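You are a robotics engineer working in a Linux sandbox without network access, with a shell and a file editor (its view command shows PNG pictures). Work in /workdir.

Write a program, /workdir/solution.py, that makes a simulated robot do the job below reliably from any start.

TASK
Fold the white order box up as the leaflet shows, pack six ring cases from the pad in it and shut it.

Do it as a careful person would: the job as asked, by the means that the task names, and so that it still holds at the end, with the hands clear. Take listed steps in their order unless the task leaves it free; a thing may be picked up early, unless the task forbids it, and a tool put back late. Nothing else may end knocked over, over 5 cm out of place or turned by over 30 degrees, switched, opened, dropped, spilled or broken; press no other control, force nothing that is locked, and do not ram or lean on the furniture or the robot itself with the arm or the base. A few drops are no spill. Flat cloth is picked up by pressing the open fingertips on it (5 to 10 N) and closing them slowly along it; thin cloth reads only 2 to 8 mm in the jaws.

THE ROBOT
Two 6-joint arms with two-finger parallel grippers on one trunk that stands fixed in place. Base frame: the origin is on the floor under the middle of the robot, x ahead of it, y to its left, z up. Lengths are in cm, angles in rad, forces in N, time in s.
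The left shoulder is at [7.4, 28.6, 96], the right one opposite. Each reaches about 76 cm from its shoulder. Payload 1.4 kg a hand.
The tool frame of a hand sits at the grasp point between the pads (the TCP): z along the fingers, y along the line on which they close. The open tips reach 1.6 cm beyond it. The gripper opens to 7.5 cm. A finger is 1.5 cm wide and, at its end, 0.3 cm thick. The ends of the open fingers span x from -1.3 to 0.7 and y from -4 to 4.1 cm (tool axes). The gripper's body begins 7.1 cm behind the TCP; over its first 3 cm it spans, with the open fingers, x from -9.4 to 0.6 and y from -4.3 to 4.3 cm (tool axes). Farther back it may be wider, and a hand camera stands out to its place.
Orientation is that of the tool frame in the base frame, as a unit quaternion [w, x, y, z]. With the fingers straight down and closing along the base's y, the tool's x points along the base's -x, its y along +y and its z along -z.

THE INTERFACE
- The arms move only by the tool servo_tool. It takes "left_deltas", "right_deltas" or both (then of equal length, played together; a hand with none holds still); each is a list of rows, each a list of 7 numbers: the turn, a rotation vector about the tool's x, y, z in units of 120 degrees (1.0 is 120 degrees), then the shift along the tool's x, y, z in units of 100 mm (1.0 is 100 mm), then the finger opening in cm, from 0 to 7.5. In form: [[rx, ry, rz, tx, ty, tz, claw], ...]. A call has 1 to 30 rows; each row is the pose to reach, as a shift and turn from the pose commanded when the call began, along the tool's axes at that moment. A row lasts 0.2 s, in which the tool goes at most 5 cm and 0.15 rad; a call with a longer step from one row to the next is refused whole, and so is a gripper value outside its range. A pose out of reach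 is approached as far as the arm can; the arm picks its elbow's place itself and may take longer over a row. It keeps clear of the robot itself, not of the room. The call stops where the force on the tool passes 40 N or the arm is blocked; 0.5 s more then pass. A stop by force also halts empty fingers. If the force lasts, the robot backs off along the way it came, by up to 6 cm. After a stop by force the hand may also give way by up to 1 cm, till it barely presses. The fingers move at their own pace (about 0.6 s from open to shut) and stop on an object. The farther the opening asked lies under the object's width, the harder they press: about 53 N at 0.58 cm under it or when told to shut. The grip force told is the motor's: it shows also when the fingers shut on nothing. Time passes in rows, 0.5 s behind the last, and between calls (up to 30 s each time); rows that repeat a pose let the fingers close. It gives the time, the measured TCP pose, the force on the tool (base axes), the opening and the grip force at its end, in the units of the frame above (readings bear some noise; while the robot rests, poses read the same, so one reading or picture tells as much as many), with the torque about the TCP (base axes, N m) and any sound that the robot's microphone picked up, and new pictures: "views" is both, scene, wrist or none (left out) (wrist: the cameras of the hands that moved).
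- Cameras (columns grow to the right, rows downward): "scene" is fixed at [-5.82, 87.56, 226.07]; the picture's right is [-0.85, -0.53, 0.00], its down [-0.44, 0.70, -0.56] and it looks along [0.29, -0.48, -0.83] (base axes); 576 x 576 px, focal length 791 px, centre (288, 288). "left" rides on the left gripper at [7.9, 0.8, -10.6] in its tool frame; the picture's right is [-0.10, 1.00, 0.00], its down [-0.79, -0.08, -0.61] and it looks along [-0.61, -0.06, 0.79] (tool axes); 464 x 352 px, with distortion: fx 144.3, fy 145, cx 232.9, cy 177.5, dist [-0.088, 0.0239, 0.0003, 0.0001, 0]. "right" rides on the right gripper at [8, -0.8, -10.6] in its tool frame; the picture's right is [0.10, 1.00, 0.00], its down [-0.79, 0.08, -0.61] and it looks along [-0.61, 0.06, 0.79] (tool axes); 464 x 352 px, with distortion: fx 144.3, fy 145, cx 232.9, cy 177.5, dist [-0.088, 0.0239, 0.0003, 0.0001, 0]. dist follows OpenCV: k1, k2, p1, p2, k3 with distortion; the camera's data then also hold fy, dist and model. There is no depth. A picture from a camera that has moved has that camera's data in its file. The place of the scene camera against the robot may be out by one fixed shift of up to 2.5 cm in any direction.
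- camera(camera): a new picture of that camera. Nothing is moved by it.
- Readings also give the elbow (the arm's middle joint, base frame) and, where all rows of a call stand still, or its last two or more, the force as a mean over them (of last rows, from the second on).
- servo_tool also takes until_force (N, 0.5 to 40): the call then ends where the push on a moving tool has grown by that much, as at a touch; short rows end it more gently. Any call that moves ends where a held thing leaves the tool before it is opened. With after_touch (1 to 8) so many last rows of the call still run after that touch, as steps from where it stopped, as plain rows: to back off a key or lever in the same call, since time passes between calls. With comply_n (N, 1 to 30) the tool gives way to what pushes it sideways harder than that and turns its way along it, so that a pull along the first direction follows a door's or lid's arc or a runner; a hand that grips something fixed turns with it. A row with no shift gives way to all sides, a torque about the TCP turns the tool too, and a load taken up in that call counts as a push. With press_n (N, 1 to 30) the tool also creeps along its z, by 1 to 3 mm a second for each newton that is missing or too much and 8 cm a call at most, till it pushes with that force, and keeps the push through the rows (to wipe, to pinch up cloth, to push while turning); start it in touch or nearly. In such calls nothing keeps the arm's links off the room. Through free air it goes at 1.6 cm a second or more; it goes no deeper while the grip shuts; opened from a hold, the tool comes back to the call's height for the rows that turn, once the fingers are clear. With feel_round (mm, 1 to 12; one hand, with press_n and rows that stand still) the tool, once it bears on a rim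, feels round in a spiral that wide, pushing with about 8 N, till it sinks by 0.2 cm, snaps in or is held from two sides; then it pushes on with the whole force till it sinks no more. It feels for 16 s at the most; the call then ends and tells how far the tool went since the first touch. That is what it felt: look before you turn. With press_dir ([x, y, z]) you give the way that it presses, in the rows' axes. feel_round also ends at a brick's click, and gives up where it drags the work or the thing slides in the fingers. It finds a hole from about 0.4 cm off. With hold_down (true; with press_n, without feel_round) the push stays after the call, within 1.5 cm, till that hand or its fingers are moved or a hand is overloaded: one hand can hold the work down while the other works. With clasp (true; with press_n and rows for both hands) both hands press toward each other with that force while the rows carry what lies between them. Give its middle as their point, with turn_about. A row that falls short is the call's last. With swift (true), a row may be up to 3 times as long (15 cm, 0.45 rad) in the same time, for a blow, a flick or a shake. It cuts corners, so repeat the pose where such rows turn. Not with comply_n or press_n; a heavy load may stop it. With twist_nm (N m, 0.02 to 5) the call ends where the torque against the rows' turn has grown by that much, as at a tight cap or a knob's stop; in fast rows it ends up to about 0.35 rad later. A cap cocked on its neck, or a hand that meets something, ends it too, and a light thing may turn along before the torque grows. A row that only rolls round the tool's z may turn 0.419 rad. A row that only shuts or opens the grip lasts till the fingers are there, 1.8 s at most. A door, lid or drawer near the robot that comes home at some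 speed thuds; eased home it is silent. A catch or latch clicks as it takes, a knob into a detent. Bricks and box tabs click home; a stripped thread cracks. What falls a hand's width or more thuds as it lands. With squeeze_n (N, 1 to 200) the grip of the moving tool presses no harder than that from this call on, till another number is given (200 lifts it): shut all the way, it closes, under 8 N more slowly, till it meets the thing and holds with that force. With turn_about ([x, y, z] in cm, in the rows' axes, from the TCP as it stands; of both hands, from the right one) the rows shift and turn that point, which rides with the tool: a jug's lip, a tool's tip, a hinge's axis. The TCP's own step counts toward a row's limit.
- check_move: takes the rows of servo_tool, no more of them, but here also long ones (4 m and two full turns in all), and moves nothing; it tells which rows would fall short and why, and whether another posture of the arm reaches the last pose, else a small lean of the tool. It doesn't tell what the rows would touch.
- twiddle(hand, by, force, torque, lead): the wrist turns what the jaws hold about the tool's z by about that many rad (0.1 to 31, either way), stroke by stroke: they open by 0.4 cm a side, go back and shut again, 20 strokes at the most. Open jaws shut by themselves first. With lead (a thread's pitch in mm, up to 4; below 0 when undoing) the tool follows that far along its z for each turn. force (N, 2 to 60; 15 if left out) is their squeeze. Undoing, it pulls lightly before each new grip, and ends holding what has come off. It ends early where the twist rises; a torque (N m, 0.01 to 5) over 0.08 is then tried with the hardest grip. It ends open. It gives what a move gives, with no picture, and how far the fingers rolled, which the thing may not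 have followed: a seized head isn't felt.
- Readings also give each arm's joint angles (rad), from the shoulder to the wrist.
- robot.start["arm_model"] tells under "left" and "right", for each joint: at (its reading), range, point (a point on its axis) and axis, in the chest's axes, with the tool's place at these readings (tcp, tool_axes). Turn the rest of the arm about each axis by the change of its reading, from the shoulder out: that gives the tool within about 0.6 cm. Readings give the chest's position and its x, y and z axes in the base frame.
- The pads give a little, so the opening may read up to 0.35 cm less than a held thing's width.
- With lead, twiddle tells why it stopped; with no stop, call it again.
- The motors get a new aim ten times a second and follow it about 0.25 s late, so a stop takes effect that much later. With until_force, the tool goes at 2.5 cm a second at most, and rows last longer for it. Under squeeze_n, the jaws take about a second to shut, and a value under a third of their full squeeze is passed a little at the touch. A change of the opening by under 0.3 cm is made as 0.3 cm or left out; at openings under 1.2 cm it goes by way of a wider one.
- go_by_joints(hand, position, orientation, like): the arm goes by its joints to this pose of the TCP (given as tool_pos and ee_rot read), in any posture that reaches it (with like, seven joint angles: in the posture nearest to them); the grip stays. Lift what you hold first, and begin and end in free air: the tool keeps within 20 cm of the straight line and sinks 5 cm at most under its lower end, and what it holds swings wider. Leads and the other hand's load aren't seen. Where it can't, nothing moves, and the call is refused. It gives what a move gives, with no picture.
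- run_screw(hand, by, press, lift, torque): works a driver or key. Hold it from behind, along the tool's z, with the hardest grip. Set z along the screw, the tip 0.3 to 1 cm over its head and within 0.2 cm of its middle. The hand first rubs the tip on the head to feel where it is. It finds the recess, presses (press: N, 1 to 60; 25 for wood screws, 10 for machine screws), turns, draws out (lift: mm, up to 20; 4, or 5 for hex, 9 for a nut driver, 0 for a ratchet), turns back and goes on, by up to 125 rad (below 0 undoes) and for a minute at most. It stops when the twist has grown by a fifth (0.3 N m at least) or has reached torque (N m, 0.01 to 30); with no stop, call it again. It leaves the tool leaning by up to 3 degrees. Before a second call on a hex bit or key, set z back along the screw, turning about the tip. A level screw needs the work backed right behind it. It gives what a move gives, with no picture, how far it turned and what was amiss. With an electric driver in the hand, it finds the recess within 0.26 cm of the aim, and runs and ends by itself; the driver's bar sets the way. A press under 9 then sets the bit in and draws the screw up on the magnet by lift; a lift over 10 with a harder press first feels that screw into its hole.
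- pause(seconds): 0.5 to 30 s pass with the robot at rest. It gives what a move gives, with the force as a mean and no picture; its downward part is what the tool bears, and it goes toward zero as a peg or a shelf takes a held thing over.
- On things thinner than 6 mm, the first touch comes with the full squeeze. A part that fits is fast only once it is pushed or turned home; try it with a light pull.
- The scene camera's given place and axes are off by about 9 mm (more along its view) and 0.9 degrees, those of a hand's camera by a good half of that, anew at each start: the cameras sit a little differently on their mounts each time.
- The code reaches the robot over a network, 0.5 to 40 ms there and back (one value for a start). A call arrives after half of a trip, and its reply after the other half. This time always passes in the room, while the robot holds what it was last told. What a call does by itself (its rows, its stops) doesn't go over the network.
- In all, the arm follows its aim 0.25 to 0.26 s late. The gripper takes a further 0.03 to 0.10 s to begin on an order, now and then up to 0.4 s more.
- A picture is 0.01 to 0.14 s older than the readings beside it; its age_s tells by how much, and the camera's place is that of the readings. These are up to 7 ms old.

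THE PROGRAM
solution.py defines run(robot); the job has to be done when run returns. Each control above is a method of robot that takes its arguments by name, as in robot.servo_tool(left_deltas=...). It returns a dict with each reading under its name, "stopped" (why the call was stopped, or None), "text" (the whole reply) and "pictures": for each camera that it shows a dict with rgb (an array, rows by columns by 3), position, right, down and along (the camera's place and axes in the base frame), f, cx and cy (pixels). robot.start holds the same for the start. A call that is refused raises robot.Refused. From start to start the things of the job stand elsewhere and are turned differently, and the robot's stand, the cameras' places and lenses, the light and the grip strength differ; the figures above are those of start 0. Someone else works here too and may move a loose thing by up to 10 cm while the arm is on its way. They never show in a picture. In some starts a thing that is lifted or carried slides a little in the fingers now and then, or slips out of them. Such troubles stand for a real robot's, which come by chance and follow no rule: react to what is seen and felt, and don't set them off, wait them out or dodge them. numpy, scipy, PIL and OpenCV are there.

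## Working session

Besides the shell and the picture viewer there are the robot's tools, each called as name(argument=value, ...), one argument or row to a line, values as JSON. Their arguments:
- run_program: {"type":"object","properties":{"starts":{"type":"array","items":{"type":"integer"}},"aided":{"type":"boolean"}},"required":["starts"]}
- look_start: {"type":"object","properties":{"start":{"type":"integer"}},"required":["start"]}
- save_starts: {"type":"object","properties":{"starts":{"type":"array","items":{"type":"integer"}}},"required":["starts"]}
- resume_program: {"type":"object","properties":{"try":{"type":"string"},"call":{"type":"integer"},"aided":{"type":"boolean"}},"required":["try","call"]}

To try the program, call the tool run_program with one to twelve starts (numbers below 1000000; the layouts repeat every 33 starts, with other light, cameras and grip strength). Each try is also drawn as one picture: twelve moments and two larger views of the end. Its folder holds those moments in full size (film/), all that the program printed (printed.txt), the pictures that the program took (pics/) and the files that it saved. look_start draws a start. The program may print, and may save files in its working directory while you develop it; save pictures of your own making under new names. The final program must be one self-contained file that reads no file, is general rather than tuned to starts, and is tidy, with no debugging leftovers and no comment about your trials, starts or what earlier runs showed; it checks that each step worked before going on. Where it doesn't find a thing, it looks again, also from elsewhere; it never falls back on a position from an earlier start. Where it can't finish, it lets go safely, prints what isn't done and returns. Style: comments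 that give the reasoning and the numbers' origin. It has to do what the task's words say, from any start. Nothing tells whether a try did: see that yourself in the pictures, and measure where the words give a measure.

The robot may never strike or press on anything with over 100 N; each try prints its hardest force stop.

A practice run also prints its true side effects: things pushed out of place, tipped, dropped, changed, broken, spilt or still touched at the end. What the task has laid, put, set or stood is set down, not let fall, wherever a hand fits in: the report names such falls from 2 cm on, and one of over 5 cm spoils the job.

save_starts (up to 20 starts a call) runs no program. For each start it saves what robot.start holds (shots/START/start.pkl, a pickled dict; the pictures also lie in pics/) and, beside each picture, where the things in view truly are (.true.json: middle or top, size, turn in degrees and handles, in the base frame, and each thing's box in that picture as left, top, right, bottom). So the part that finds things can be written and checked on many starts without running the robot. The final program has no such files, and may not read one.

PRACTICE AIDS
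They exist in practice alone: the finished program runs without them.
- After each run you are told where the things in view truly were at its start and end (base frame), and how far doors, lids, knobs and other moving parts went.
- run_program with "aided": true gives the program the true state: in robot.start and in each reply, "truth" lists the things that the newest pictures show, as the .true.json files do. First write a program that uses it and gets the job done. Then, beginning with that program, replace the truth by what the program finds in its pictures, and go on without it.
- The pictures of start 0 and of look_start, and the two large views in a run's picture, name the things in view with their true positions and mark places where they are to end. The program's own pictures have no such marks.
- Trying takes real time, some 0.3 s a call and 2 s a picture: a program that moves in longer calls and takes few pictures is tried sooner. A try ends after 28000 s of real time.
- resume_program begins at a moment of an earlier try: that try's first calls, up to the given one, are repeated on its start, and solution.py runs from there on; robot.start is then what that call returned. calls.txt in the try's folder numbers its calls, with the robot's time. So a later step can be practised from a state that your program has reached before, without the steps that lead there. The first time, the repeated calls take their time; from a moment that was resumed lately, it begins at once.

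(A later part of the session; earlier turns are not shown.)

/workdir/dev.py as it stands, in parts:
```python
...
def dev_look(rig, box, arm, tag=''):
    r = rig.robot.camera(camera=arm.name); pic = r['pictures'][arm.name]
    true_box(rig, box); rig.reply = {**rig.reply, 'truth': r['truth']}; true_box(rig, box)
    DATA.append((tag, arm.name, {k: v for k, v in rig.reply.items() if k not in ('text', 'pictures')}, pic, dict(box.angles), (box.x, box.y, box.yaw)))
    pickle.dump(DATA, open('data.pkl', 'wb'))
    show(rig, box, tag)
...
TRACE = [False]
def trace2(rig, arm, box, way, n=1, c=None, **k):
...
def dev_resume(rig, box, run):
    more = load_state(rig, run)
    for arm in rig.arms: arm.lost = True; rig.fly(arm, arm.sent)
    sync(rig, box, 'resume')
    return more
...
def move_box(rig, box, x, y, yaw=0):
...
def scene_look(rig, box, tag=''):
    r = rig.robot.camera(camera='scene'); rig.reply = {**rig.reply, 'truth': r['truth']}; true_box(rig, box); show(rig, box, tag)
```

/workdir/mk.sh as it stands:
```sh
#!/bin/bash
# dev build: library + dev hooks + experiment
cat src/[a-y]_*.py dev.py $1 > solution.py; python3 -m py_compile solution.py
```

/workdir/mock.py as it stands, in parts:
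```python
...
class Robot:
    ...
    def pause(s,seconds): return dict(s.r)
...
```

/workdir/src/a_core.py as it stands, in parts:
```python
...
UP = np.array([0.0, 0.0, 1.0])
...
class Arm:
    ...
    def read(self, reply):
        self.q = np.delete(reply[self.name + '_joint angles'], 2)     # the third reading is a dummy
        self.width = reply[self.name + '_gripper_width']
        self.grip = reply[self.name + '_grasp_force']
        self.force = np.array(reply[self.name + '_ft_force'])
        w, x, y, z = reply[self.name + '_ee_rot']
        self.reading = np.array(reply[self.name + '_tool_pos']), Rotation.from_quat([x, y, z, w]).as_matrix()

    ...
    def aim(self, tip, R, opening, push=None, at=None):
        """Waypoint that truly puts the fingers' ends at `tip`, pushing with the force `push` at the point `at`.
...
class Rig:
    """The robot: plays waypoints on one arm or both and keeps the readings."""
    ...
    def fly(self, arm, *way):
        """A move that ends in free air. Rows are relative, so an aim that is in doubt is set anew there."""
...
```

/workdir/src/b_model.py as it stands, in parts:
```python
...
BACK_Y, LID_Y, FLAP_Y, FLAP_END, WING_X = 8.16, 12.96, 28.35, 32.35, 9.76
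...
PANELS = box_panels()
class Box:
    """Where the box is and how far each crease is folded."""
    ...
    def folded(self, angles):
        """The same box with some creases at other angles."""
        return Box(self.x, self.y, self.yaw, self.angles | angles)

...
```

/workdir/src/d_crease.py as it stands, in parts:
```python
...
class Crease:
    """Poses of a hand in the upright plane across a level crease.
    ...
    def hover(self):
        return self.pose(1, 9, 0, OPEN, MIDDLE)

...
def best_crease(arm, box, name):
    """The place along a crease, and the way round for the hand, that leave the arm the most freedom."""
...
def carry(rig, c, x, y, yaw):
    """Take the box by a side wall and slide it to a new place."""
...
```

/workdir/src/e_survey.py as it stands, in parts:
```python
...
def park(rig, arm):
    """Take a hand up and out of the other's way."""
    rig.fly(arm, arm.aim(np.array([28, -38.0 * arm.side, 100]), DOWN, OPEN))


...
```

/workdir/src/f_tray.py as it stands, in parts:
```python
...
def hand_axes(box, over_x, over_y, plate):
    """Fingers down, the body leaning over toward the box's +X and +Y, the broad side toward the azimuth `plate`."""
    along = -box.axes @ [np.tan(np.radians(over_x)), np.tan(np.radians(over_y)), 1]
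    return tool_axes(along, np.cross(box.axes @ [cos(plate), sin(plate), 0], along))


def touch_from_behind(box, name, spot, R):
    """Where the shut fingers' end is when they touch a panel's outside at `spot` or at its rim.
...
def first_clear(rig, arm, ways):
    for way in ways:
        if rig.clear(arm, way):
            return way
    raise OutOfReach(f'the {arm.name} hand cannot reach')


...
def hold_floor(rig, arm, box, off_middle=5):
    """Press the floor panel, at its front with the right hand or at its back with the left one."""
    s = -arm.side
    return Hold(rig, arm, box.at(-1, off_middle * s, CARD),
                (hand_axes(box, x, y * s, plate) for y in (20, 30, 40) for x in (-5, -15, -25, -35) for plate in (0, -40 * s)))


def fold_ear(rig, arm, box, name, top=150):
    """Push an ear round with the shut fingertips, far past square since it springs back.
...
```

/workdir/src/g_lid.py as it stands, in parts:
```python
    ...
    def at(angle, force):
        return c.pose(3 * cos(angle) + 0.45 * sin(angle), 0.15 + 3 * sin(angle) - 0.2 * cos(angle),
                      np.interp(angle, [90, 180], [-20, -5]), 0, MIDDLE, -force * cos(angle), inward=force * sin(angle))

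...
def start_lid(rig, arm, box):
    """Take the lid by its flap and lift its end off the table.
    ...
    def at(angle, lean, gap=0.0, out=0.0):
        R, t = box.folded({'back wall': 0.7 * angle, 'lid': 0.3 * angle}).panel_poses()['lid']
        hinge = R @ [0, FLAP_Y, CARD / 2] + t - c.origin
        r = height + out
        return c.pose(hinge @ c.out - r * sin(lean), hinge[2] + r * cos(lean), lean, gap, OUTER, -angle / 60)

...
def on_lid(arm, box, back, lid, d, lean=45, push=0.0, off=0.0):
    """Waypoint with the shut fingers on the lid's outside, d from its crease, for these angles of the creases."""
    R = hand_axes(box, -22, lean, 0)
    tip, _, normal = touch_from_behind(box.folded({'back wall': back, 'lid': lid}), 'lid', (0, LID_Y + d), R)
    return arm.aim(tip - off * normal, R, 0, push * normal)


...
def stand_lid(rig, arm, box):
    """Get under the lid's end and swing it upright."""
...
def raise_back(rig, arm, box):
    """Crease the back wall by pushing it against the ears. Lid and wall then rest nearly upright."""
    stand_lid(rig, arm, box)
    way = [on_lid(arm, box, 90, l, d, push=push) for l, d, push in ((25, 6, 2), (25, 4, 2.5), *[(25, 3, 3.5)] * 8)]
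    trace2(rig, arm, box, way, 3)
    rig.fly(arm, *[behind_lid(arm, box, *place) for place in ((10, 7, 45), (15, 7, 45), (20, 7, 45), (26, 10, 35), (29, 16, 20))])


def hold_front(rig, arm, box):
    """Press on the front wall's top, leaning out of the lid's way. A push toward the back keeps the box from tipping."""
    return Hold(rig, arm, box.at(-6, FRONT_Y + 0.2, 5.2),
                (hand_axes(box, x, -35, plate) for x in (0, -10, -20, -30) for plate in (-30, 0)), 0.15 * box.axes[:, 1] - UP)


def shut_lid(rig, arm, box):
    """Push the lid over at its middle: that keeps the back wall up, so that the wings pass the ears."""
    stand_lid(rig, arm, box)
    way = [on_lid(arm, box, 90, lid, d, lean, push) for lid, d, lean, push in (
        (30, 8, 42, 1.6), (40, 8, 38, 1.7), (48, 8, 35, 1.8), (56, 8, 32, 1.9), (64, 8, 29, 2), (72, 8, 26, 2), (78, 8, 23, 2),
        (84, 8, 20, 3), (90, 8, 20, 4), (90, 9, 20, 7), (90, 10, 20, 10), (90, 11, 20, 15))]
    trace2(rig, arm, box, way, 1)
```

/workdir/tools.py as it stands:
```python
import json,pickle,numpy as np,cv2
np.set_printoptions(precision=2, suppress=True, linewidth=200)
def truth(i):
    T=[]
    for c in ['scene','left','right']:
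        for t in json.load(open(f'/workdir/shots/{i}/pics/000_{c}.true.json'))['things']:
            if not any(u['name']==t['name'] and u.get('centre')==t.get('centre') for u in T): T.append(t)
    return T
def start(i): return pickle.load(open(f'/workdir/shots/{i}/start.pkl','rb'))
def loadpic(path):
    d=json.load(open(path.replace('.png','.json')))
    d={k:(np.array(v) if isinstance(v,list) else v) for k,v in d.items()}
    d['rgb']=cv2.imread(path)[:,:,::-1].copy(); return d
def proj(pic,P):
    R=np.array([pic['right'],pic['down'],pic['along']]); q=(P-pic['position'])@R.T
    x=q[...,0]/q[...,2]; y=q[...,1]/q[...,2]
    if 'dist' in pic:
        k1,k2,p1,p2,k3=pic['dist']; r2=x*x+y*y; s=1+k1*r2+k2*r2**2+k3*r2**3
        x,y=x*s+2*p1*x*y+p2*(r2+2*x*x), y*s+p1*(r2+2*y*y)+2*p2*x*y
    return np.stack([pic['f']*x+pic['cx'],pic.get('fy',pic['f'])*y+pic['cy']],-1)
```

```bash
cd /workdir; python3 - <<'E'
s=open('src/g_lid.py').read()
i=s.index('def shut_lid')
s=s[:i]+'''def shut_lid(rig, box):
    """Push the lid over at its middle, which keeps the back wall up, and tuck the flap in with the other hand."""
    left, right = rig.arms

    def lower(*steps):
        trace2(rig, left, box, [on_lid(left, box, 90, lid, d, np.interp(lid, [30, 84], [42, 20]), push) for lid, d, push in steps], 1)

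    def on_flap(R, lid, flap, r, off=0.0):
        tip, _, normal = touch_from_behind(box.folded({'back wall': 90, 'lid': lid, 'lid flap': flap}), 'lid flap', (-3, FLAP_Y + r), R)
        return right.aim(tip - off * normal, R, 0, (flap - box.angles['lid flap']) / 15 * normal)

    with hold_front(rig, right, box):
        stand_lid(rig, left, box)
        lower((30, 8, 1.6), (40, 8, 1.7), (48, 8, 1.8), (56, 8, 1.9), (60, 8.5, 1.9))
    flap = box.angles['lid flap']
    ways = ([right.aim(box.at(-3, -13, 11), R, 0), on_flap(R, 68, flap, 2.5, 2), on_flap(R, 68, flap, 2.5), on_flap(R, 68, 100, 2.5), on_flap(R, 68, 112, 2.5),
             on_flap(R, 73, 112, 2), on_flap(R, 77, 112, 1.5), right.aim(box.at(-3, -10, 7.5), R, 0), right.aim(box.at(-3, -14, 11), R, 0)]
            for R in (hand_axes(box, x, -45, plate) for x in (0, -10, -20, -30) for plate in (0, -30)))
    way = first_clear(rig, right, ways)
    rig.fly(right, *way[:2])
    lower((64, 9, 1.8), (68, 10, 1.7), (68, 10, 1.7))
    trace2(rig, right, box, way[2:5], 1)
    lower((73, 10, 1.8))
    trace2(rig, right, box, way[5:6], 1)
    lower((77, 10, 2), (81, 10, 2.5))
    rig.fly(right, *way[7:])
    lower((84, 11, 3), (88, 12, 3), (90, 13, 4), (90, 13, 7), (90, 13, 10), (90, 13, 15), (90, 13, 22))
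'''
open('src/g_lid.py','w').write(s)
E
cat > exp31.py <<'E'

def run(robot):
    rig = Rig(robot); box = Box(42.9, 13, -1, {n: 90 for n in PANELS if 'ear' in n or 'side' in n or 'wing' in n or n in ('front wall', 'wall top', 'inner wall', 'lid flap')}); L, R = rig.left, rig.right
    box.angles['lid flap'] = 86
    dev_resume(rig, box, '064_start11')
    move_box(rig, box, 41, 4); park(rig, L)
    with hold_floor(rig, R, box, 2):
        start_lid(rig, L, box); dev_look(rig, box, L, 'started'); scene_look(rig, box)
        if box.angles['lid'] < 3: box.angles['lid'] = 6
        raise_back(rig, L, box); dev_look(rig, box, L, 'back up'); scene_look(rig, box)
    TRACE[0] = True
    shut_lid(rig, box); dev_look(rig, box, R, 'shut'); scene_look(rig, box)
    park(rig, R)
    tip, Rm = L.tip(); rig.fly(L, L.aim(tip, Rm, 0), L.aim(tip * [1, 1, 0] + 92 * UP, Rm, 0)); dev_look(rig, box, L, 'end')
    rig.robot.pause(seconds=10); scene_look(rig, box)
E
./mk.sh exp31.py; V=1 POSE=41,4,0,90 python3 mock.py 11 | tail -20; tail -5 tmp/mock/log.txt
```

```text
11 calls 48 t 66.2
     [-8.5  3.3 -2.7] w 0.0 g 0.1 F [-1. -0. -0.]  mv [0. 0.] 0.0 
shut t 62.2 box 41.0 4.0 0.0 l=6 lf=86 ls=90 llw=90 rs=90 rfe=90 rbe=90 rlw=90 ?l,lf,llw,rs,rfe,rbe,rlw
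 t 62.2 box 41.0 4.0 0.0 l=6 lf=86 ls=90 llw=90 rs=90 rfe=90 rbe=90 rlw=90 ?l,lf,llw,rs,rfe,rbe,rlw
end t 66.2 box 41.0 4.0 0.0 l=6 lf=86 ls=90 llw=90 rs=90 rfe=90 rbe=90 rlw=90 ?l,lf,llw,rs,rfe,rbe,rlw
 t 66.2 box 41.0 4.0 0.0 l=6 lf=86 ls=90 llw=90 rs=90 rfe=90 rbe=90 rlw=90 ?l,lf,llw,rs,rfe,rbe,rlw
```

resume_program(
  try="runs/074_start11",
  call=220,
  aided=true,
)

```text
start 11: the program crashed; ended at 452 s after 8 calls; force stops 0; side effects: order box right side is still touched; picture: runs/077_start11/film.png
truly, at the start (base frame, cm): white order box middle [46.7, 11.7, 75.1], turned 11.0 degrees; ring case middle [47.0, -24.7, 76.9], turned -17.0 degrees; white order box inside top [46.6, 11.8, 75.3], turned 11.0 degrees; ring case middle [44.4, -32.8, 76.9], turned -22.0 degrees; ring case middle [49.6, -16.6, 76.9], turned -14.0 degrees; ring case middle [42.0, -14.2, 76.9], turned -21.0 degrees; ring case middle [36.8, -30.4, 76.9], turned -15.0 degrees; ring case middle [39.4, -22.3, 76.9], turned -13.0 degrees; white order box left front ear middle [36.4, -1.3, 75.1], turned to -0.0 degrees (shut 90.0, open 0.0); white order box left side middle [34.3, 9.2, 75.1], turned to 0.0 degrees (shut 90.0, open 0.0); white order box left back ear middle [32.2, 19.6, 75.1], turned to 0.0 degrees (shut 90.0, open 0.0); white order box front wall middle [48.7, 1.3, 75.1], turned to -0.0 degrees (shut 90.0, open 0.0); white order box wall top middle [49.3, -1.5, 75.1], turned to 0.0 degrees (shut 90.0, open 0.0); white order box inner wall middle [49.8, -4.2, 75.1], turned to 0.0 degrees (shut 90.0, open 0.0); pad middle [43.2, -23.5, 75.3], turned -18.0 degrees; white order box back wall middle [44.6, 22.1, 75.1], turned to -0.0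 degrees (shut 90.0, open 0.0)
truly, at the end (base frame, cm): white order box middle [41.3, 5.5, 75.4], turned 0.0 degrees; ring case middle [47.0, -24.7, 76.9], turned -17.0 degrees; white order box inside top [41.3, 5.7, 75.5], turned 0.0 degrees; ring case middle [44.4, -32.8, 76.9], turned -22.0 degrees; ring case middle [49.6, -16.6, 76.9], turned -14.0 degrees; ring case middle [42.0, -14.2, 76.9], turned -21.0 degrees; ring case middle [36.8, -30.4, 76.9], turned -15.0 degrees; ring case middle [39.4, -22.3, 76.9], turned -13.0 degrees; white order box right side middle [51.4, 5.5, 78.0], turned to 89.3 degrees (shut 90.0, open 0.0); white order box inner wall middle [41.2, -2.0, 77.9], turned to 89.3 degrees (shut 90.0, open 0.0); white order box front wall middle [41.2, -2.7, 77.9], turned to 89.4 degrees (shut 90.0, open 0.0); white order box wall top middle [41.2, -2.4, 80.3], turned to 89.9 degrees (shut 90.0, open 0.0); white order box right back ear middle [48.7, 13.7, 77.9], turned to 81.2 degrees (shut 90.0, open 0.0); white order box back wall middle [41.3, 16.1, 75.4], turned to -0.3 degrees (shut 90.0, open 0.0); white order box left side middle [31.1, 5.5, 77.7], turned to 89.5 degrees (shut 90.0, open 0.0); white order box left back ear middle [33.8, 13.4, 77.8], turned to 88.7 degrees (shut 90.0, open 0.0)
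truly, parts that move: white order box left front ear turns from 90 (shut) to 0 (open) degrees: -0 at the start, -0 to -0 on the way, -0 at the end; white order box left side turns from 90 (shut) to 0 (open) degrees: 0 at the start, 0 to 89.6 on the way, 89.5 at the end; white order box left back ear turns from 90 (shut) to 0 (open) degrees: 0 at the start, 0 to 88.7 on the way, 88.7 at the end; white order box front wall turns from 90 (shut) to 0 (open) degrees: -0 at the start, -0 to 89.4 on the way, 89.4 at the end; white order box wall top turns from 90 (shut) to 0 (open) degrees: 0 at the start, 0 to 89.9 on the way, 89.9 at the end; white order box inner wall turns from 90 (shut) to 0 (open) degrees: 0 at the start, 0 to 89.3 on the way, 89.3 at the end; white order box back wall turns from 90 (shut) to 0 (open) degrees: -0 at the start, -0.3 to 0.1 on the way, -0.3 at the end; white order box left lid wing turns from 90 (shut) to 0 (open) degrees: 89.6 at the start, 89.6 to 89.6 on the way, 89.6 at the end
Traceback (most recent call last):
  File "solution.py", line 1148, in run
    move_box(rig, box, 41, 4); park(rig, L)
    ~~~~~~~~^^^^^^^^^^^^^^^^^
  File "solution.py", line 1127, in move_box
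    else: carry(rig, c, x, y, yaw)
          ~~~~~^^^^^^^^^^^^^^^^^^^
  File "solution.py", line 640, in carry
    unclamp(rig, c, height)
    ~~~~~~~^^^^^^^^^^^^^^^^
  File "solution.py", line 603, in unclamp
    rig.fly(c.arm, *way, *[c.pose(edge + u, height, 0, gap, OUTER) for u, gap in ((0.6, 4), (1.2, 6), (1.2, 6))], c.hover())
    ~~~~~~~^^^^^^^^^^^^^^^^^^^^^^^^^^^^^^^^^^^^^^^^^^^^^^^^^^^^^^^^^^^^^^^^^^^^^^^^^^^^^^^^^^^^^^^^^^^^^^^^^^^^^^^^^^^^^^^^^
  File "solution.py", line 233, in fly
    self.move(arm, *way)
    ~~~~~~~~~^^^^^^^^^^^
  File "solution.py", line 204, in move
    raise OutOfReach(f'the {arm.name} hand cannot reach')
<run_path>.OutOfReach: the left hand cannot reach
```

```bash
cd /workdir; python3 - <<'E'
s=open('exp31.py').read()
s=s.replace("    move_box(rig, box, 41, 4); park(rig, L)\n","    c = best_crease(L, box, 'left side'); rig.fly(L, c.hover()); carry(rig, c, 41, 5, 0); dev_look(rig, box, L, 'moved'); park(rig, L)\n")
open('exp31.py','w').write(s)
E
./mk.sh exp31.py; V=1 POSE=42.9,13,0,90 python3 mock.py 11 | tail -20
```

```text
Traceback (most recent call last):
  File "/workdir/mock.py", line 50, in <module>
    R=Robot(i); S.run(R); print(i,'calls',R.calls,'t',R.r['t'])
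                ~~~~~^^^
  File "/workdir/solution.py", line 1148, in run
    c = best_crease(L, box, 'left side'); rig.fly(L, c.hover()); carry(rig, c, 41, 5, 0); dev_look(rig, box, L, 'moved'); park(rig, L)
                                                                 ~~~~~^^^^^^^^^^^^^^^^^^
  File "/workdir/solution.py", line 639, in carry
    rig.move(c.arm, *way)
    ~~~~~~~~^^^^^^^^^^^^^
  File "/workdir/solution.py", line 204, in move
    raise OutOfReach(f'the {arm.name} hand cannot reach')
sol.OutOfReach: the left hand cannot reach
```

resume_program(
  try="runs/074_start11",
  call=220,
  aided=true,
)

```text
start 11: the program ran to its end; ended at 530 s after 68 calls; force stops 1, the hardest at 40 N; side effects: case pad was pushed out of place; order box lid is still touched; picture: runs/078_start11/film.png
truly, at the start (base frame, cm): white order box middle [46.7, 11.7, 75.1], turned 11.0 degrees; ring case middle [47.0, -24.7, 76.9], turned -17.0 degrees; white order box inside top [46.6, 11.8, 75.3], turned 11.0 degrees; ring case middle [44.4, -32.8, 76.9], turned -22.0 degrees; ring case middle [49.6, -16.6, 76.9], turned -14.0 degrees; ring case middle [42.0, -14.2, 76.9], turned -21.0 degrees; ring case middle [36.8, -30.4, 76.9], turned -15.0 degrees; ring case middle [39.4, -22.3, 76.9], turned -13.0 degrees; white order box left front ear middle [36.4, -1.3, 75.1], turned to -0.0 degrees (shut 90.0, open 0.0); white order box left side middle [34.3, 9.2, 75.1], turned to 0.0 degrees (shut 90.0, open 0.0); white order box left back ear middle [32.2, 19.6, 75.1], turned to 0.0 degrees (shut 90.0, open 0.0); white order box front wall middle [48.7, 1.3, 75.1], turned to -0.0 degrees (shut 90.0, open 0.0); white order box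 wall top middle [49.3, -1.5, 75.1], turned to 0.0 degrees (shut 90.0, open 0.0); white order box inner wall middle [49.8, -4.2, 75.1], turned to 0.0 degrees (shut 90.0, open 0.0); pad middle [43.2, -23.5, 75.3], turned -18.0 degrees; white order box back wall middle [44.6, 22.1, 75.1], turned to -0.0 degrees (shut 90.0, open 0.0)
truly, at the end (base frame, cm): white order box middle [37.1, -10.1, 75.7], turned -3.0 degrees; ring case middle [46.8, -31.5, 76.9], turned -4.0 degrees; white order box inside top [37.1, -9.9, 75.9], turned -3.0 degrees; ring case middle [46.1, -40.0, 76.9], turned -9.0 degrees; ring case middle [47.7, -23.1, 76.9], turned -1.0 degrees; ring case middle [39.9, -22.4, 76.9], turned -9.0 degrees; ring case middle [38.1, -39.2, 76.9], turned -3.0 degrees; ring case middle [39.0, -30.8, 76.9], turned -1.0 degrees; white order box lid flap middle [37.8, 2.6, 93.8], turned to 86.5 degrees (shut 90.0, open 0.0); white order box lid middle [37.8, 3.6, 85.8], turned to 59.3 degrees (shut 90.0, open 0.0); white order box left lid wing middle [28.0, 2.3, 86.4], turned to 89.5 degrees (shut 90.0, open 0.0); white order box right lid wing middle [47.5, 1.2, 86.4], turned to 87.4 degrees (shut 90.0, open 0.0); white order box back wall middle [37.7, 0.3, 77.3], turned to 18.8 degrees (shut 90.0, open 0.0); white order box left back ear middle [30.1, -2.1, 78.8], turned to 89.4 degrees (shut 90.0, open 0.0); white order box right back ear middle [45.0, -2.5, 78.8], turned to 82.1 degrees (shut 90.0, open 0.0); white order box left side middle [26.9, -9.7, 78.2], turned to 89.5 degrees (shut 90.0, open 0.0)
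truly, parts that move: white order box left front ear turns from 90 (shut) to 0 (open) degrees: -0 at the start, -0 to 89.6 on the way, 89.6 at the end; white order box left side turns from 90 (shut) to 0 (open) degrees: 0 at the start, 0 to 89.7 on the way, 89.5 at the end; white order box left back ear turns from 90 (shut) to 0 (open) degrees: 0 at the start, 0 to 89.9 on the way, 89.4 at the end; white order box front wall turns from 90 (shut) to 0 (open) degrees: -0 at the start, -0 to 90.6 on the way, 89.4 at the end; white order box wall top turns from 90 (shut) to 0 (open) degrees: 0 at the start, 0 to 89.9 on the way, 89.4 at the end; white order box inner wall turns from 90 (shut) to 0 (open) degrees: 0 at the start, 0 to 89.7 on the way, 89.7 at the end; white order box back wall turns from 90 (shut) to 0 (open) degrees: -0 at the start, -1 to 32.4 on the way, 18.8 at the end; white order box left lid wing turns from 90 (shut) to 0 (open) degrees: 89.6 at the start, 89.5 to 89.6 on the way, 89.5 at the end
```

```bash
cd /workdir; sed 's/?.*//' runs/078_start11/log.txt | cut -c1-220
```

```text
state from /workdir/runs/064_start11/state.pkl
   resync left [0. 0. 0. 0. 0. 0.] [0. 0. 0. 0. 0. 0.] 436.7
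   resync right [ 0. -0.  0.  0.  0.  0.] [-0.  0.  0.  0.  0. -0.] 438.1
resume t 438.1 box 42.9 13.0 -1.0 fw=90 wt=90 iw=90 lf=86 ls=90 lfe=90 lbe=89 llw=90 rs=90 rfe=90 rbe=81 rlw=87 
moved t 450.1 box 40.9 5.1 0.0 fw=89 wt=90 iw=89 lf=86 ls=90 lfe=90 lbe=89 llw=90 rs=90 rfe=90 rbe=81 rlw=87 
  steps 8 58
started t 471.8 box 40.9 5.1 1.0 fw=89 wt=90 iw=89 bw=4 lf=87 ls=90 lfe=90 lbe=89 llw=90 rs=89 rfe=90 rbe=81 rlw=87 
 t 471.8 box 40.9 5.1 1.0 fw=89 wt=90 iw=89 bw=4 lf=87 ls=90 lfe=90 lbe=89 llw=90 rs=89 rfe=90 rbe=81 rlw=87 
back up t 481.6 box 40.9 4.9 0.0 fw=89 wt=90 iw=89 bw=12 l=6 lf=87 ls=90 lfe=90 lbe=90 llw=90 rs=89 rfe=90 rbe=81 rlw=87 
 t 481.6 box 40.9 4.9 0.0 fw=89 wt=90 iw=89 bw=12 l=6 lf=87 ls=90 lfe=90 lbe=90 llw=90 rs=89 rfe=90 rbe=81 rlw=87 
     [ 0.4 25.5  5.8] w 0.0 g 42.8 F [ 3.  2. -2.] l=39 mv [0. 0.] 0.0 
     [ 0.4 20.6 13.2] w 0.0 g 41.9 F [ 2.  2. -0.] l=44 mv [0. 0.] 0.0 
     [ 0.1 13.9 17. ] w 0.0 g 42.4 F [-2. -0. -1.] l=65 mv [0. 0.] 0.0 
     [ 0.6  7.8 13.5] w 0.0 g 42.4 F [0. 6. 3.] l=82 mv [ 0.1 -0.1] 0.0 
     [ 2.5  6.8 12.9] w 0.0 g 42.6 F [-1. 10.  6.] l=82 mv [ 0.9 -1.2] -7.0 
     [ 3.5  6.2 12.5] w 0.0 g 42.7 F [ 2. 10.  6.] l=82 mv [ 1.3 -1.9] -11.0 
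     [ 4.2  5.5 12.4] w 0.0 g 42.6 F [ 1. 11.  8.] l=81 mv [ 1.6 -2.4] -14.0 
     [ 5.   4.7 12.4] w 0.0 g 42.7 F [ 4. 10.  8.] l=81 mv [ 1.8 -3. ] -17.0 
     [ 5.3  4.7 12. ] w 0.0 g 41.7 F [ 1. 11. 10.] l=81 mv [ 1.9 -3. ] -17.0 
     [-0.1  0.7  8.7] w 0.0 g 42.1 F [1. 1. 1.] bw=24 l=77 mv [ -2.9 -10.5] -10.0 
     [-0.3 -0.2  8.6] w 0.0 g 42.7 F [-2.  3.  1.] bw=25 l=84 mv [ -3.  -10.6] -10.0 
     [-0.3 -0.2  8.6] w 0.0 g 42.8 F [-2.  3.  0.] bw=25 l=84 mv [ -3.  -10.6] -10.0 
     [-3.1 -7.2  8.5] w 0.0 g 37.8 F [-2.  0.  1.] bw=25 l=84 mv [ -3.  -10.6] -10.0 
     [-3.1 -6.7  8.5] w 0.0 g 38.2 F [-3. -2.  0.] bw=25 l=84 mv [ -3.  -10.6] -10.0 
     [-3.  -6.   8.5] w 0.0 g 37.7 F [-2. -1.  1.] bw=25 l=84 mv [ -3.  -10.6] -10.0 
     [-0.2 -0.5  7.8] w 0.0 g 42.3 F [-1.  2.  2.] bw=24 l=84 mv [ -3.1 -11.3] -9.0 
     [-2.9 -6.   8. ] w 0.0 g 37.4 F [2. 1. 0.] bw=24 l=84 mv [ -3.1 -11.3] -9.0 
     [-0.2 -0.5  7.1] w 0.0 g 42.1 F [0. 2. 0.] bw=22 l=76 mv [ -3.2 -12.4] -8.0 
     [-0.5 -0.5  6.1] w 0.0 g 42.4 F [-2.  3.  1.] bw=21 l=77 mv [ -3.3 -12.5] -8.0 
     [-0.8 -1.3  5.5] w 0.0 g 42.9 F [-3.  2. -1.] bw=21 l=78 mv [ -3.5 -13.3] -7.0 
     [-1.  -2.2  4.7] w 0.0 g 42.3 F [-2.  2.  2.] bw=20 l=80 mv [ -3.5 -14.4] -6.0 
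     [-1.2 -2.7  3.8] w 0.0 g 42.6 F [-3.  4.  1.] bw=20 l=81 mv [ -3.6 -15. ] -5.0 
     [-1.8 -2.4  2.8] w 0.0 g 42.1 F [1. 1. 1.] bw=21 l=80 mv [ -3.6 -15. ] -5.0 
     [-3.1 -1.3  1.5] w 0.0 g 42.4 F [-1.  3.  1.] bw=21 l=77 mv [ -3.7 -15. ] -4.0 
   STOP stopped in row 1 (left hand): the force on the tool passed its limit at 40 N (the readings are from after the stop); the commanded pose is now the measured one
     [-4.2 -0.3  0.5] w 0.0 g 42.3 F [-0.  0.  2.] bw=21 l=73 mv [ -3.8 -15. ] -4.0 
shut t 513.6 box 37.1 -10.1 -4.0 fw=89 wt=89 iw=90 bw=21 l=73 lf=86 ls=90 lfe=90 lbe=90 llw=90 rs=89 rfe=90 rbe=82 rlw=87 
 t 513.6 box 37.1 -10.1 -4.0 fw=89 wt=89 iw=90 bw=21 l=73 lf=86 ls=90 lfe=90 lbe=90 llw=90 rs=89 rfe=90 rbe=82 rlw=87 
   resync right [-0.    0.    0.01 -0.01 -0.   -0.  ] [ 0.    0.    0.01 -0.   -0.   -0.  ] 516.7
   resync left [-0.01  0.    0.01 -0.01  0.   -0.01] [-0.    0.01  0.01 -0.    0.   -0.01] 519.0
end t 519.0 box 37.1 -10.1 -3.0 fw=89 wt=89 iw=90 bw=19 l=59 lf=86 ls=90 lfe=90 lbe=89 llw=90 rs=89 rfe=90 rbe=82 rlw=87 
 t 519.0 box 37.1 -10.1 -3.0 fw=89 wt=89 iw=90 bw=19 l=59 lf=86 ls=90 lfe=90 lbe=89 llw=90 rs=89 rfe=90 rbe=82 rlw=87 
```

View /workdir/runs/078_start11/film.png

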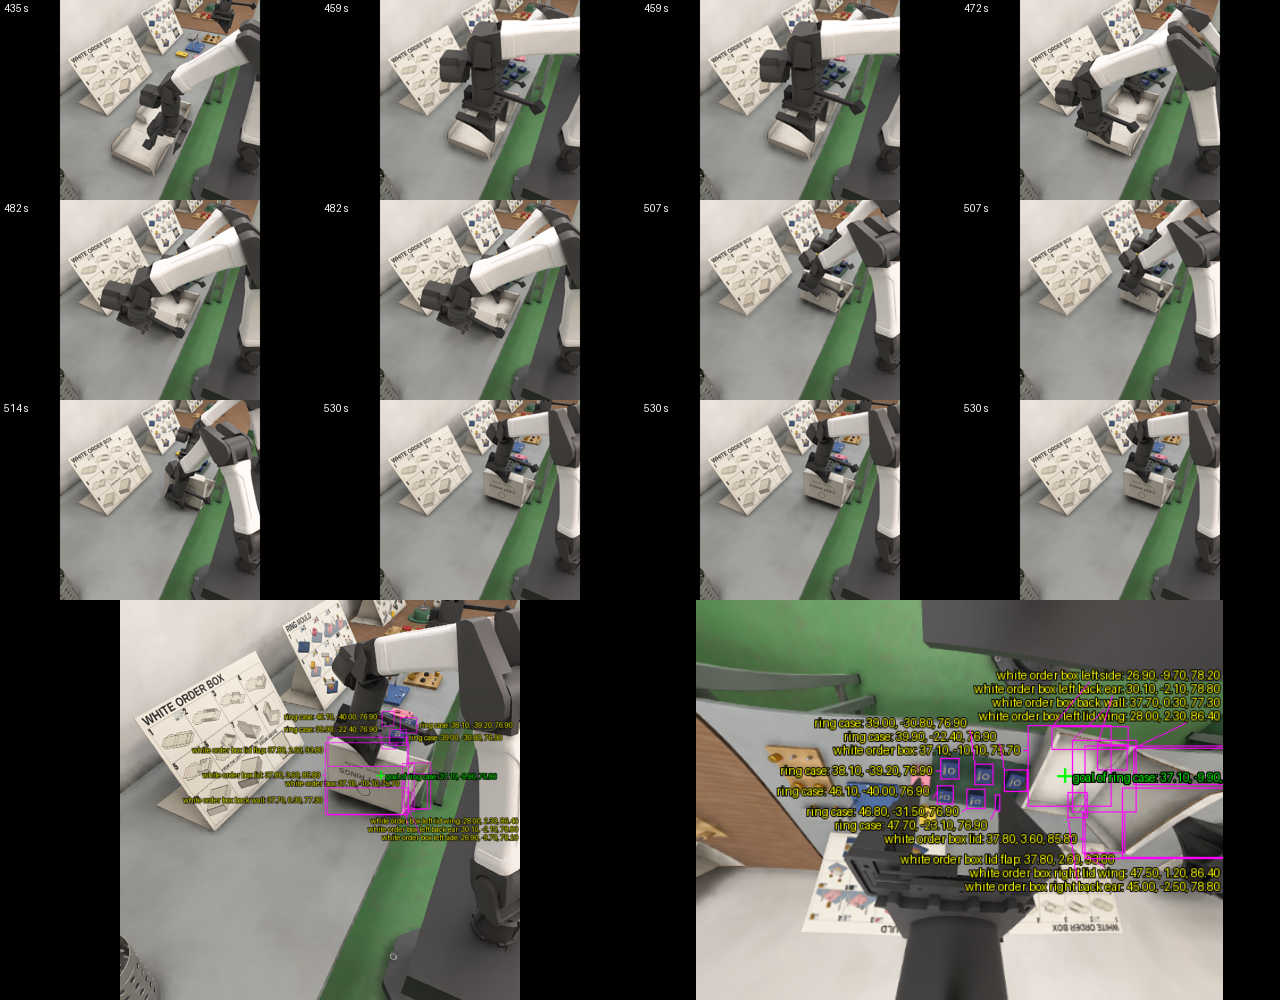

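```bash
cd /workdir; python3 - <<'E'
s=open('exp31.py').read()
s=s.replace("    c = best_crease(L, box, 'left side');","""    box.angles['right back ear'] = 81
    with hold_floor(rig, R, box):
        fold_ear(rig, L, box, 'right back ear', 165); park(rig, L)
    park(rig, R); dev_look(rig, box, L, 'ear')
    c = Crease(L, box, 'left side', 1);""")
s=s.replace("        raise_back(rig, L, box);","        TRACE[0] = True\n        raise_back(rig, L, box);")
s=s.replace("    TRACE[0] = True\n    shut_lid","    if box.angles['back wall'] < 30: return\n    shut_lid")
open('exp31.py','w').write(s)
E
./mk.sh exp31.py; V=1 POSE=42.9,13,0,90 python3 mock.py 11 | tail -20; cat src/e_survey.py src/c_vis.py
```

```text
short right -3.7 9
short right -5.7 9
short right -5.5 9
short right -0.1 9
short right -0.1 9
short right -1.7 9
short right -1.5 9
short right -3.3 9
short right -1.7 9
short right -3.7 9
short right -3.3 9
short right -5.5 9
short right -4.7 9
short right -0.2 9
short right -5.9 8.9
short right -1.7 9


def view_pose(arm, target, distance, heading, pitch=0.0, slant=0.0):
    """Waypoint from which the hand's camera looks at `target`; heading 0 looks away from the shoulder."""
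    away = np.degrees(np.arctan2(*(target - arm.root)[1::-1]))
    R = yawed(away) @ turn(np.radians([slant, -pitch, 0])) @ yawed(heading) @ DOWN
    return arm.aim(target - R @ (distance * CAMERA_AXIS + CAMERA - TIP), R, OPEN)


def park(rig, arm):
    """Take a hand up and out of the other's way."""
    rig.fly(arm, arm.aim(np.array([28, -38.0 * arm.side, 100]), DOWN, OPEN))


def survey_poses(arm, box, count):
    """Waypoints that show the blank from as different wrist postures as the arm allows."""
    options = []
    for Y, distance, heading, pitch, slant in product((-10, 0, 10), (26, 31, 36), (-80, -40, 0, 40, 80),
                                                      (-15, 0, 20), (-20, 0, 20)):
        w = view_pose(arm, box.at(-3, Y), distance, heading, pitch, slant)
        if arm.slack(w) > 0.1:
            tip = arm.tip(w)[0]
            X, Y, z = box.local(tip)            # low over the blank, or on the robot's side of it
            if 8 < z < 20 and tip[0] > 28 and X < 8 and Y < 20:
                options.append(w)
    options = np.array(options)
    chosen = [np.argmin(abs(options[:, 4:6] - [np.pi / 2, 0]).sum(1))]
    while len(chosen) < count:
        apart = np.linalg.norm((options[:, None, :6] - options[chosen, :6]) * [1, 1, 1, 1.5, 1.5, 0.6], axis=2)
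        chosen.append(np.argmax(apart.min(1)))
    return sorted(options[chosen], key=lambda w: w[5])


def survey(rig, box, anchor=None):
    sightings, touches = [], []
    for arm, count in ((rig.right, 6), (rig.left, 7)):
        park(rig, rig.left if arm is rig.right else rig.right)
        for w in survey_poses(arm, box, count):
            rig.move(arm, w)
            view = View(rig.picture(arm.name), arm)
            found = fit_flat(view, box)
            log('survey', arm.name, w, box.local(arm.tip()[0]).round(0), found is not None)
            if found:
                sightings.append((view, found))
                if sum(v.arm is arm for v, _ in sightings) == 1:
                    calibrate(rig, box, sightings, touches, anchor)
        calibrate(rig, box, sightings, touches, anchor)
        spots = [box.at(X, Y, CARD) for X, Y in ((-5, 0), (-7, -12), (-7, -16.5), (-12.5, -11))]
        poses = [(spot, yawed(np.degrees(np.arctan2(*(spot - arm.root)[1::-1]))) @ turn([0, -np.radians(lean), 0]) @ DOWN)
                 for lean in (0, 15, 30) for spot in spots]
        for spot, R in poses:
            if arm.slack(arm.aim(spot + 6 * UP, R, 0)) > 0.03:
                rig.move(arm, *[arm.aim(spot + z * UP, R, 0) for z in (6, 3, 1.5, 0.8, 0.3)],
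                         *[arm.aim(spot, R, 0, -f * UP) for f in (0, 4, 8, 10, 10)])
                log('touch', arm.name, box.local(arm.tip()[0]), box.local(spot), R[2, 2], arm.force)
                if R[2, 2] < -0.99:
                    touches.append((arm, arm.q))
                rig.move(arm, arm.aim(spot + 2 * UP, R, 0), arm.aim(spot + 8 * UP, R, OPEN))
                break
    r = calibrate(rig, box, sightings, touches, anchor)
    log('residuals', abs(r).max(0), len(sightings))
    for arm in rig.arms:
        log(arm.name, np.degrees(arm.offsets), arm.shift, np.degrees(arm.mount[:3]), arm.mount[3:])


# -------------------------------------------------------------------------------------------- seeing

class View:
    """A picture with its camera; a hand camera's pose follows the arm's calibration."""

    def __init__(self, picture, arm=None):
        self.data, self.arm = picture, arm
        self.rgb = np.asarray(picture['rgb'])
        u, _, v = np.linalg.svd(np.column_stack([picture['right'], picture['down'], picture['along']]))
        self.R, self.p = u @ v, np.array(picture['position'], float)
        if arm:
            p, R = arm.reading
            self.q = arm.q
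            self.on_tool = R.T @ self.R, R.T @ (self.p - p)
            self.R, self.p = self.placed(arm.offsets, arm.shift, arm.mount)

    def placed(self, offsets, shift, mount):
        p, R, _ = self.arm.forward(self.q + offsets)
        return R @ turn(mount[:3]) @ self.on_tool[0], p + shift + R @ (self.on_tool[1] + mount[3:])

    def pixels(self, local):
        """Pixel coordinates of points given in the camera's axes."""
        depth = np.maximum(local[..., 2], 1e-3)
        x, y = local[..., 0] / depth, local[..., 1] / depth
        if 'dist' in self.data:
            k1, k2, p1, p2, _ = self.data['dist']
            r2 = np.minimum(x * x + y * y, 9)
            s = 1 + k1 * r2 + k2 * r2 * r2
            x, y = x * s + 2 * p1 * x * y + p2 * (r2 + 2 * x * x), y * s + p1 * (r2 + 2 * y * y) + 2 * p2 * x * y
        d = self.data                           # the given centre counts from a pixel's corner
        return np.stack([d['f'] * x + d['cx'], d.get('fy', d['f']) * y + d['cy']], -1) - 0.5

    def project(self, points):
        return self.pixels((points - self.p) @ self.R)


def sample(image, uv):
    uv = uv.astype(np.float32)
    return cv2.remap(image, uv[..., 0], uv[..., 1], cv2.INTER_LINEAR, borderMode=cv2.BORDER_REPLICATE)


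def flat_outline(step=0.5):
    """Points on the flat blank's rim, with their outward normals."""
    points, normals = [], []
    for *_, outline in PANELS.values():
        for a, b in zip(outline, np.roll(outline, -1, 0)):
            n = int(np.linalg.norm(b - a) / step)
            if n:
                normal = unit([b[1] - a[1], a[0] - b[0]])
                p = a + (b - a) * ((np.arange(n) + 0.5) / n)[:, None]
                free = ~np.any([within(other, p + gap * normal)
                                for *_, other in PANELS.values() for gap in (0.1, 0.6, 1.2)], 0)
                points += [[*xy, CARD] for xy in p[free]]
                normals += [[*normal, 0]] * free.sum()
    return np.array(points), np.array(normals)


RIM, RIM_NORMALS = flat_outline()


def fit_flat(view, box, spans=(22, 16, 12, 8, 6, 4, 3, 2, 2)):
    """The camera's pose in box axes, from the flat blank's rim; None if the rim doesn't fit."""
    Rc, pc = box.axes.T @ view.R, box.local(view.p)
    grey = cv2.GaussianBlur(view.rgb.astype(np.float32)[:, :, [0, 2]].mean(2), (0, 0), 0.7)
    white = np.percentile(grey, 90)
    for span in spans:
        def seen(points, x=np.zeros(6)):
            return view.pixels((points - pc - x[3:]) @ Rc @ turn(x[:3]))

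        uv = seen(RIM)
        along = seen(RIM + 0.05 * np.cross(RIM_NORMALS, UP)) - uv
        normal = np.c_[along[:, 1], -along[:, 0]] / (np.linalg.norm(along, axis=1)[:, None] + 1e-9)
        normal *= np.sign(((seen(RIM + 0.05 * RIM_NORMALS) - uv) * normal).sum(1))[:, None]
        s = np.arange(-span - 1.5, span + 1.6, 0.25)
        profile = sample(grey, uv[:, None] + normal[:, None] * s[None, :, None])
        drop = profile[:, :-4] - profile[:, 4:]
        k, i = np.argmax(drop[:, 4:-4], 1) + 4, np.arange(len(uv))
        a, b, c = drop[i, k - 1], drop[i, k], drop[i, k + 1]
        found = uv + normal * (s[2:-2][k] + 0.25 * np.clip(0.5 * (a - c) / (a - 2 * b + c - 1e-6), -1, 1))[:, None]
        good = ((((RIM - pc) @ Rc)[:, 2] > 2) & (uv > 3).all(1) & (uv < np.array(grey.shape[::-1]) - 4).all(1)
                & (b > 0.04 * white) & (profile.min(1) > 0.3 * white))
        if good.sum() < 40:
            return None

        def misfit(x):
            return ((seen(RIM[good], x) - found[good]) * normal[good]).sum(1)

        x = np.zeros(6)
        for round_ in range(5):
            r = misfit(x)
            J = np.column_stack([(misfit(x + e * 1e-4) - r) / 1e-4 for e in np.eye(6)])
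            weight = 1 / (1 + (r / max(0.4, span / 4 / (1 + round_))) ** 2)
            x -= np.linalg.solve(J.T @ (J * weight[:, None]) + np.diag([100] * 3 + [0.1] * 3), J.T @ (weight * r))
        error = np.median(abs(misfit(x)))
        Rc, pc = Rc @ turn(x[:3]), pc + x[3:]
    return (Rc, pc) if error < 0.25 and good.sum() > 90 else None


def calibrate(rig, box, sightings, touches=(), anchor=None):
    """Fit both arms' errors and the blank's place.

    sightings: (view, camera pose in box axes); touches: (arm, joint angles with the fingers' ends on the blank).
    """
    home = np.array([0, 0.3, 1.6, 1.24, np.pi / 2, 0])        # fingers down in front of the shoulder
    spread = np.r_[np.radians([0.5, 0.4, 1, 4, 2, 3]), [np.inf] * 3, np.radians([0.4] * 3), [0.5] * 3]

    def misfit(x):
        guess, r = Box(*x[30:]), []
        for view, (Rc, pc) in sightings:
            own = x[:15] if view.arm is rig.left else x[15:30]
            R, p = view.placed(own[:6], own[6:9], own[9:])
            r += [turn_of(R @ (guess.axes @ Rc).T) / np.radians(0.25), (p - guess.at(*pc)) / 0.1]
        for arm, q in touches:
            own = x[:15] if arm is rig.left else x[15:30]
            p, R, _ = arm.forward(q + own[:6])
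            r += [[((p + own[6:9] + R @ TIP)[2] - TABLE - CARD) / 0.03]]
        for arm, own in zip(rig.arms, (x[:15], x[15:30])):
            # The readings are within some millimetres at the fingers, however far the hand is turned.
            r += [own / spread, (arm.forward(home + own[:6])[0] + own[6:9] - arm.forward(home)[0]) / 0.4]
        if anchor is not None:
            r += [(x[30:] - anchor) / [.03, .03, .3]]
        return np.concatenate(r)

    x = np.concatenate([np.r_[arm.offsets, arm.shift, arm.mount] for arm in rig.arms] + [[box.x, box.y, box.yaw]])
    fit = least_squares(misfit, x, loss='soft_l1', f_scale=1.5, x_scale='jac', max_nfev=15)
    x = fit.x
    for arm, own in zip(rig.arms, (x[:15], x[15:30])):
        arm.offsets, arm.shift, arm.mount = own[:6], own[6:9], own[9:]
    box.x, box.y, box.yaw = x[30:]
    return fit.fun[:6 * len(sightings)].reshape(-1, 6)Traceback (most recent call last):
  File "/workdir/mock.py", line 50, in <module>
    R=Robot(i); S.run(R); print(i,'calls',R.calls,'t',R.r['t'])
                ~~~~~^^^
  File "/workdir/solution.py", line 1152, in run
    c = Crease(L, box, 'left side', 1); rig.fly(L, c.hover()); carry(rig, c, 41, 5, 0); dev_look(rig, box, L, 'moved'); park(rig, L)
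                                                               ~~~~~^^^^^^^^^^^^^^^^^^
  File "/workdir/solution.py", line 639, in carry
    rig.move(c.arm, *way)
    ~~~~~~~~^^^^^^^^^^^^^
  File "/workdir/solution.py", line 204, in move
    raise OutOfReach(f'the {arm.name} hand cannot reach')
sol.OutOfReach: the left hand cannot reach
```

```bash
cd /workdir; sed -i "s/c = Crease(L, box, 'left side', 1);/c = Crease(L, box, 'left side', -1);/" exp31.py; ./mk.sh exp31.py; V=1 POSE=42.9,13,0,90 python3 mock.py 11 | tail -4; cat tmp/mock/log.txt | cut -c1-100 | head
```

```text
short right -0.2 9
short right -5.9 8.9
short right -1.7 9
11 calls 32 t 72.6
state from /workdir/runs/064_start11/state.pkl
   resync left [ 0. -0.  0. -0.  0.  0.] [0. 0. 0. 0. 0. 0.] 0.7
   resync right [ 0. -0.  0.  0.  0.  0.] [0. 0. 0. 0. 0. 0.] 1.4
resume t 1.4 box 42.9 13.0 0.0 lf=86 ls=90 llw=90 rs=90 rfe=90 rbe=90 rlw=90 ?l,lf,llw,rs,rfe,rbe,rl
ear t 23.2 box 42.9 13.0 0.0 lf=86 ls=90 llw=90 rs=90 rfe=90 rbe=81 rlw=90 ?l,lf,llw,rs,rfe,rbe,rlw
moved t 36.2 box 42.9 13.0 0.0 lf=86 ls=90 llw=90 rs=90 rfe=90 rbe=81 rlw=90 ?l,lf,llw,rs,rfe,rbe,rl
  steps 9 58
started t 58.3 box 42.9 13.0 0.0 lf=86 ls=90 llw=90 rs=90 rfe=90 rbe=81 rlw=90 ?l,lf,llw,rs,rfe,rbe,
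 t 58.3 box 42.9 13.0 0.0 lf=86 ls=90 llw=90 rs=90 rfe=90 rbe=81 rlw=90 ?l,lf,llw,rs,rfe,rbe,rlw
     [ 0. 26.  2.] w 0.0 g 0.1 F [-1. -0. -0.]  mv [0. 0.] 0.0 
```

resume_program(
  try="runs/074_start11",
  call=220,
  aided=true,
)

```text
start 11: the program ran to its end; ended at 559 s after 84 calls; force stops 0; side effects: order box lid is still touched; picture: runs/079_start11/film.png
truly, at the start (base frame, cm): white order box middle [46.7, 11.7, 75.1], turned 11.0 degrees; ring case middle [47.0, -24.7, 76.9], turned -17.0 degrees; white order box inside top [46.6, 11.8, 75.3], turned 11.0 degrees; ring case middle [44.4, -32.8, 76.9], turned -22.0 degrees; ring case middle [49.6, -16.6, 76.9], turned -14.0 degrees; ring case middle [42.0, -14.2, 76.9], turned -21.0 degrees; ring case middle [36.8, -30.4, 76.9], turned -15.0 degrees; ring case middle [39.4, -22.3, 76.9], turned -13.0 degrees; white order box left front ear middle [36.4, -1.3, 75.1], turned to -0.0 degrees (shut 90.0, open 0.0); white order box left side middle [34.3, 9.2, 75.1], turned to 0.0 degrees (shut 90.0, open 0.0); white order box left back ear middle [32.2, 19.6, 75.1], turned to 0.0 degrees (shut 90.0, open 0.0); white order box front wall middle [48.7, 1.3, 75.1], turned to -0.0 degrees (shut 90.0, open 0.0); white order box wall top middle [49.3, -1.5, 75.1], turned to 0.0 degrees (shut 90.0, open 0.0); white order box inner wall middle [49.8, -4.2, 75.1], turned to 0.0 degrees (shut 90.0, open 0.0); pad middle [43.2, -23.5, 75.3], turned -18.0 degrees; white order box back wall middle [44.6, 22.1, 75.1], turned to -0.0 degrees (shut 90.0, open 0.0)
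truly, at the end (base frame, cm): white order box middle [41.9, -0.9, 75.1], turned -1.0 degrees; ring case middle [47.0, -24.7, 76.9], turned -17.0 degrees; white order box inside top [41.9, -0.8, 75.3], turned -1.0 degrees; ring case middle [44.4, -32.8, 76.9], turned -22.0 degrees; ring case middle [49.6, -16.6, 76.9], turned -14.0 degrees; ring case middle [42.0, -14.2, 76.9], turned -21.0 degrees; ring case middle [36.8, -30.4, 76.9], turned -15.0 degrees; ring case middle [39.4, -22.3, 76.9], turned -13.0 degrees; white order box lid flap middle [41.9, -1.7, 91.3], turned to 87.1 degrees (shut 90.0, open 0.0); white order box lid middle [42.0, 4.4, 86.1], turned to 53.2 degrees (shut 90.0, open 0.0); white order box left lid wing middle [32.2, 2.8, 85.3], turned to 89.5 degrees (shut 90.0, open 0.0); white order box right lid wing middle [51.7, 2.6, 85.3], turned to 87.5 degrees (shut 90.0, open 0.0); white order box back wall middle [42.0, 8.0, 77.5], turned to 71.6 degrees (shut 90.0, open 0.0); white order box wall top middle [41.9, -8.8, 80.1], turned to 89.6 degrees (shut 90.0, open 0.0); white order box left back ear middle [34.6, 7.0, 77.6], turned to 89.8 degrees (shut 90.0, open 0.0); white order box left side middle [31.8, -0.8, 77.6], turned to 89.7 degrees (shut 90.0, open 0.0)
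truly, parts that move: white order box left front ear turns from 90 (shut) to 0 (open) degrees: -0 at the start, -0 to 89.6 on the way, 89.6 at the end; white order box left side turns from 90 (shut) to 0 (open) degrees: 0 at the start, 0 to 89.8 on the way, 89.7 at the end; white order box left back ear turns from 90 (shut) to 0 (open) degrees: 0 at the start, 0 to 91.1 on the way, 89.8 at the end; white order box front wall turns from 90 (shut) to 0 (open) degrees: -0 at the start, -0 to 90.5 on the way, 89.4 at the end; white order box wall top turns from 90 (shut) to 0 (open) degrees: 0 at the start, 0 to 89.9 on the way, 89.6 at the end; white order box inner wall turns from 90 (shut) to 0 (open) degrees: 0 at the start, 0 to 89.6 on the way, 89.6 at the end; white order box back wall turns from 90 (shut) to 0 (open) degrees: -0 at the start, -2.7 to 90.6 on the way, 71.6 at the end; white order box left lid wing turns from 90 (shut) to 0 (open) degrees: 89.6 at the start, 89.5 to 89.6 on the way, 89.5 at the end
```

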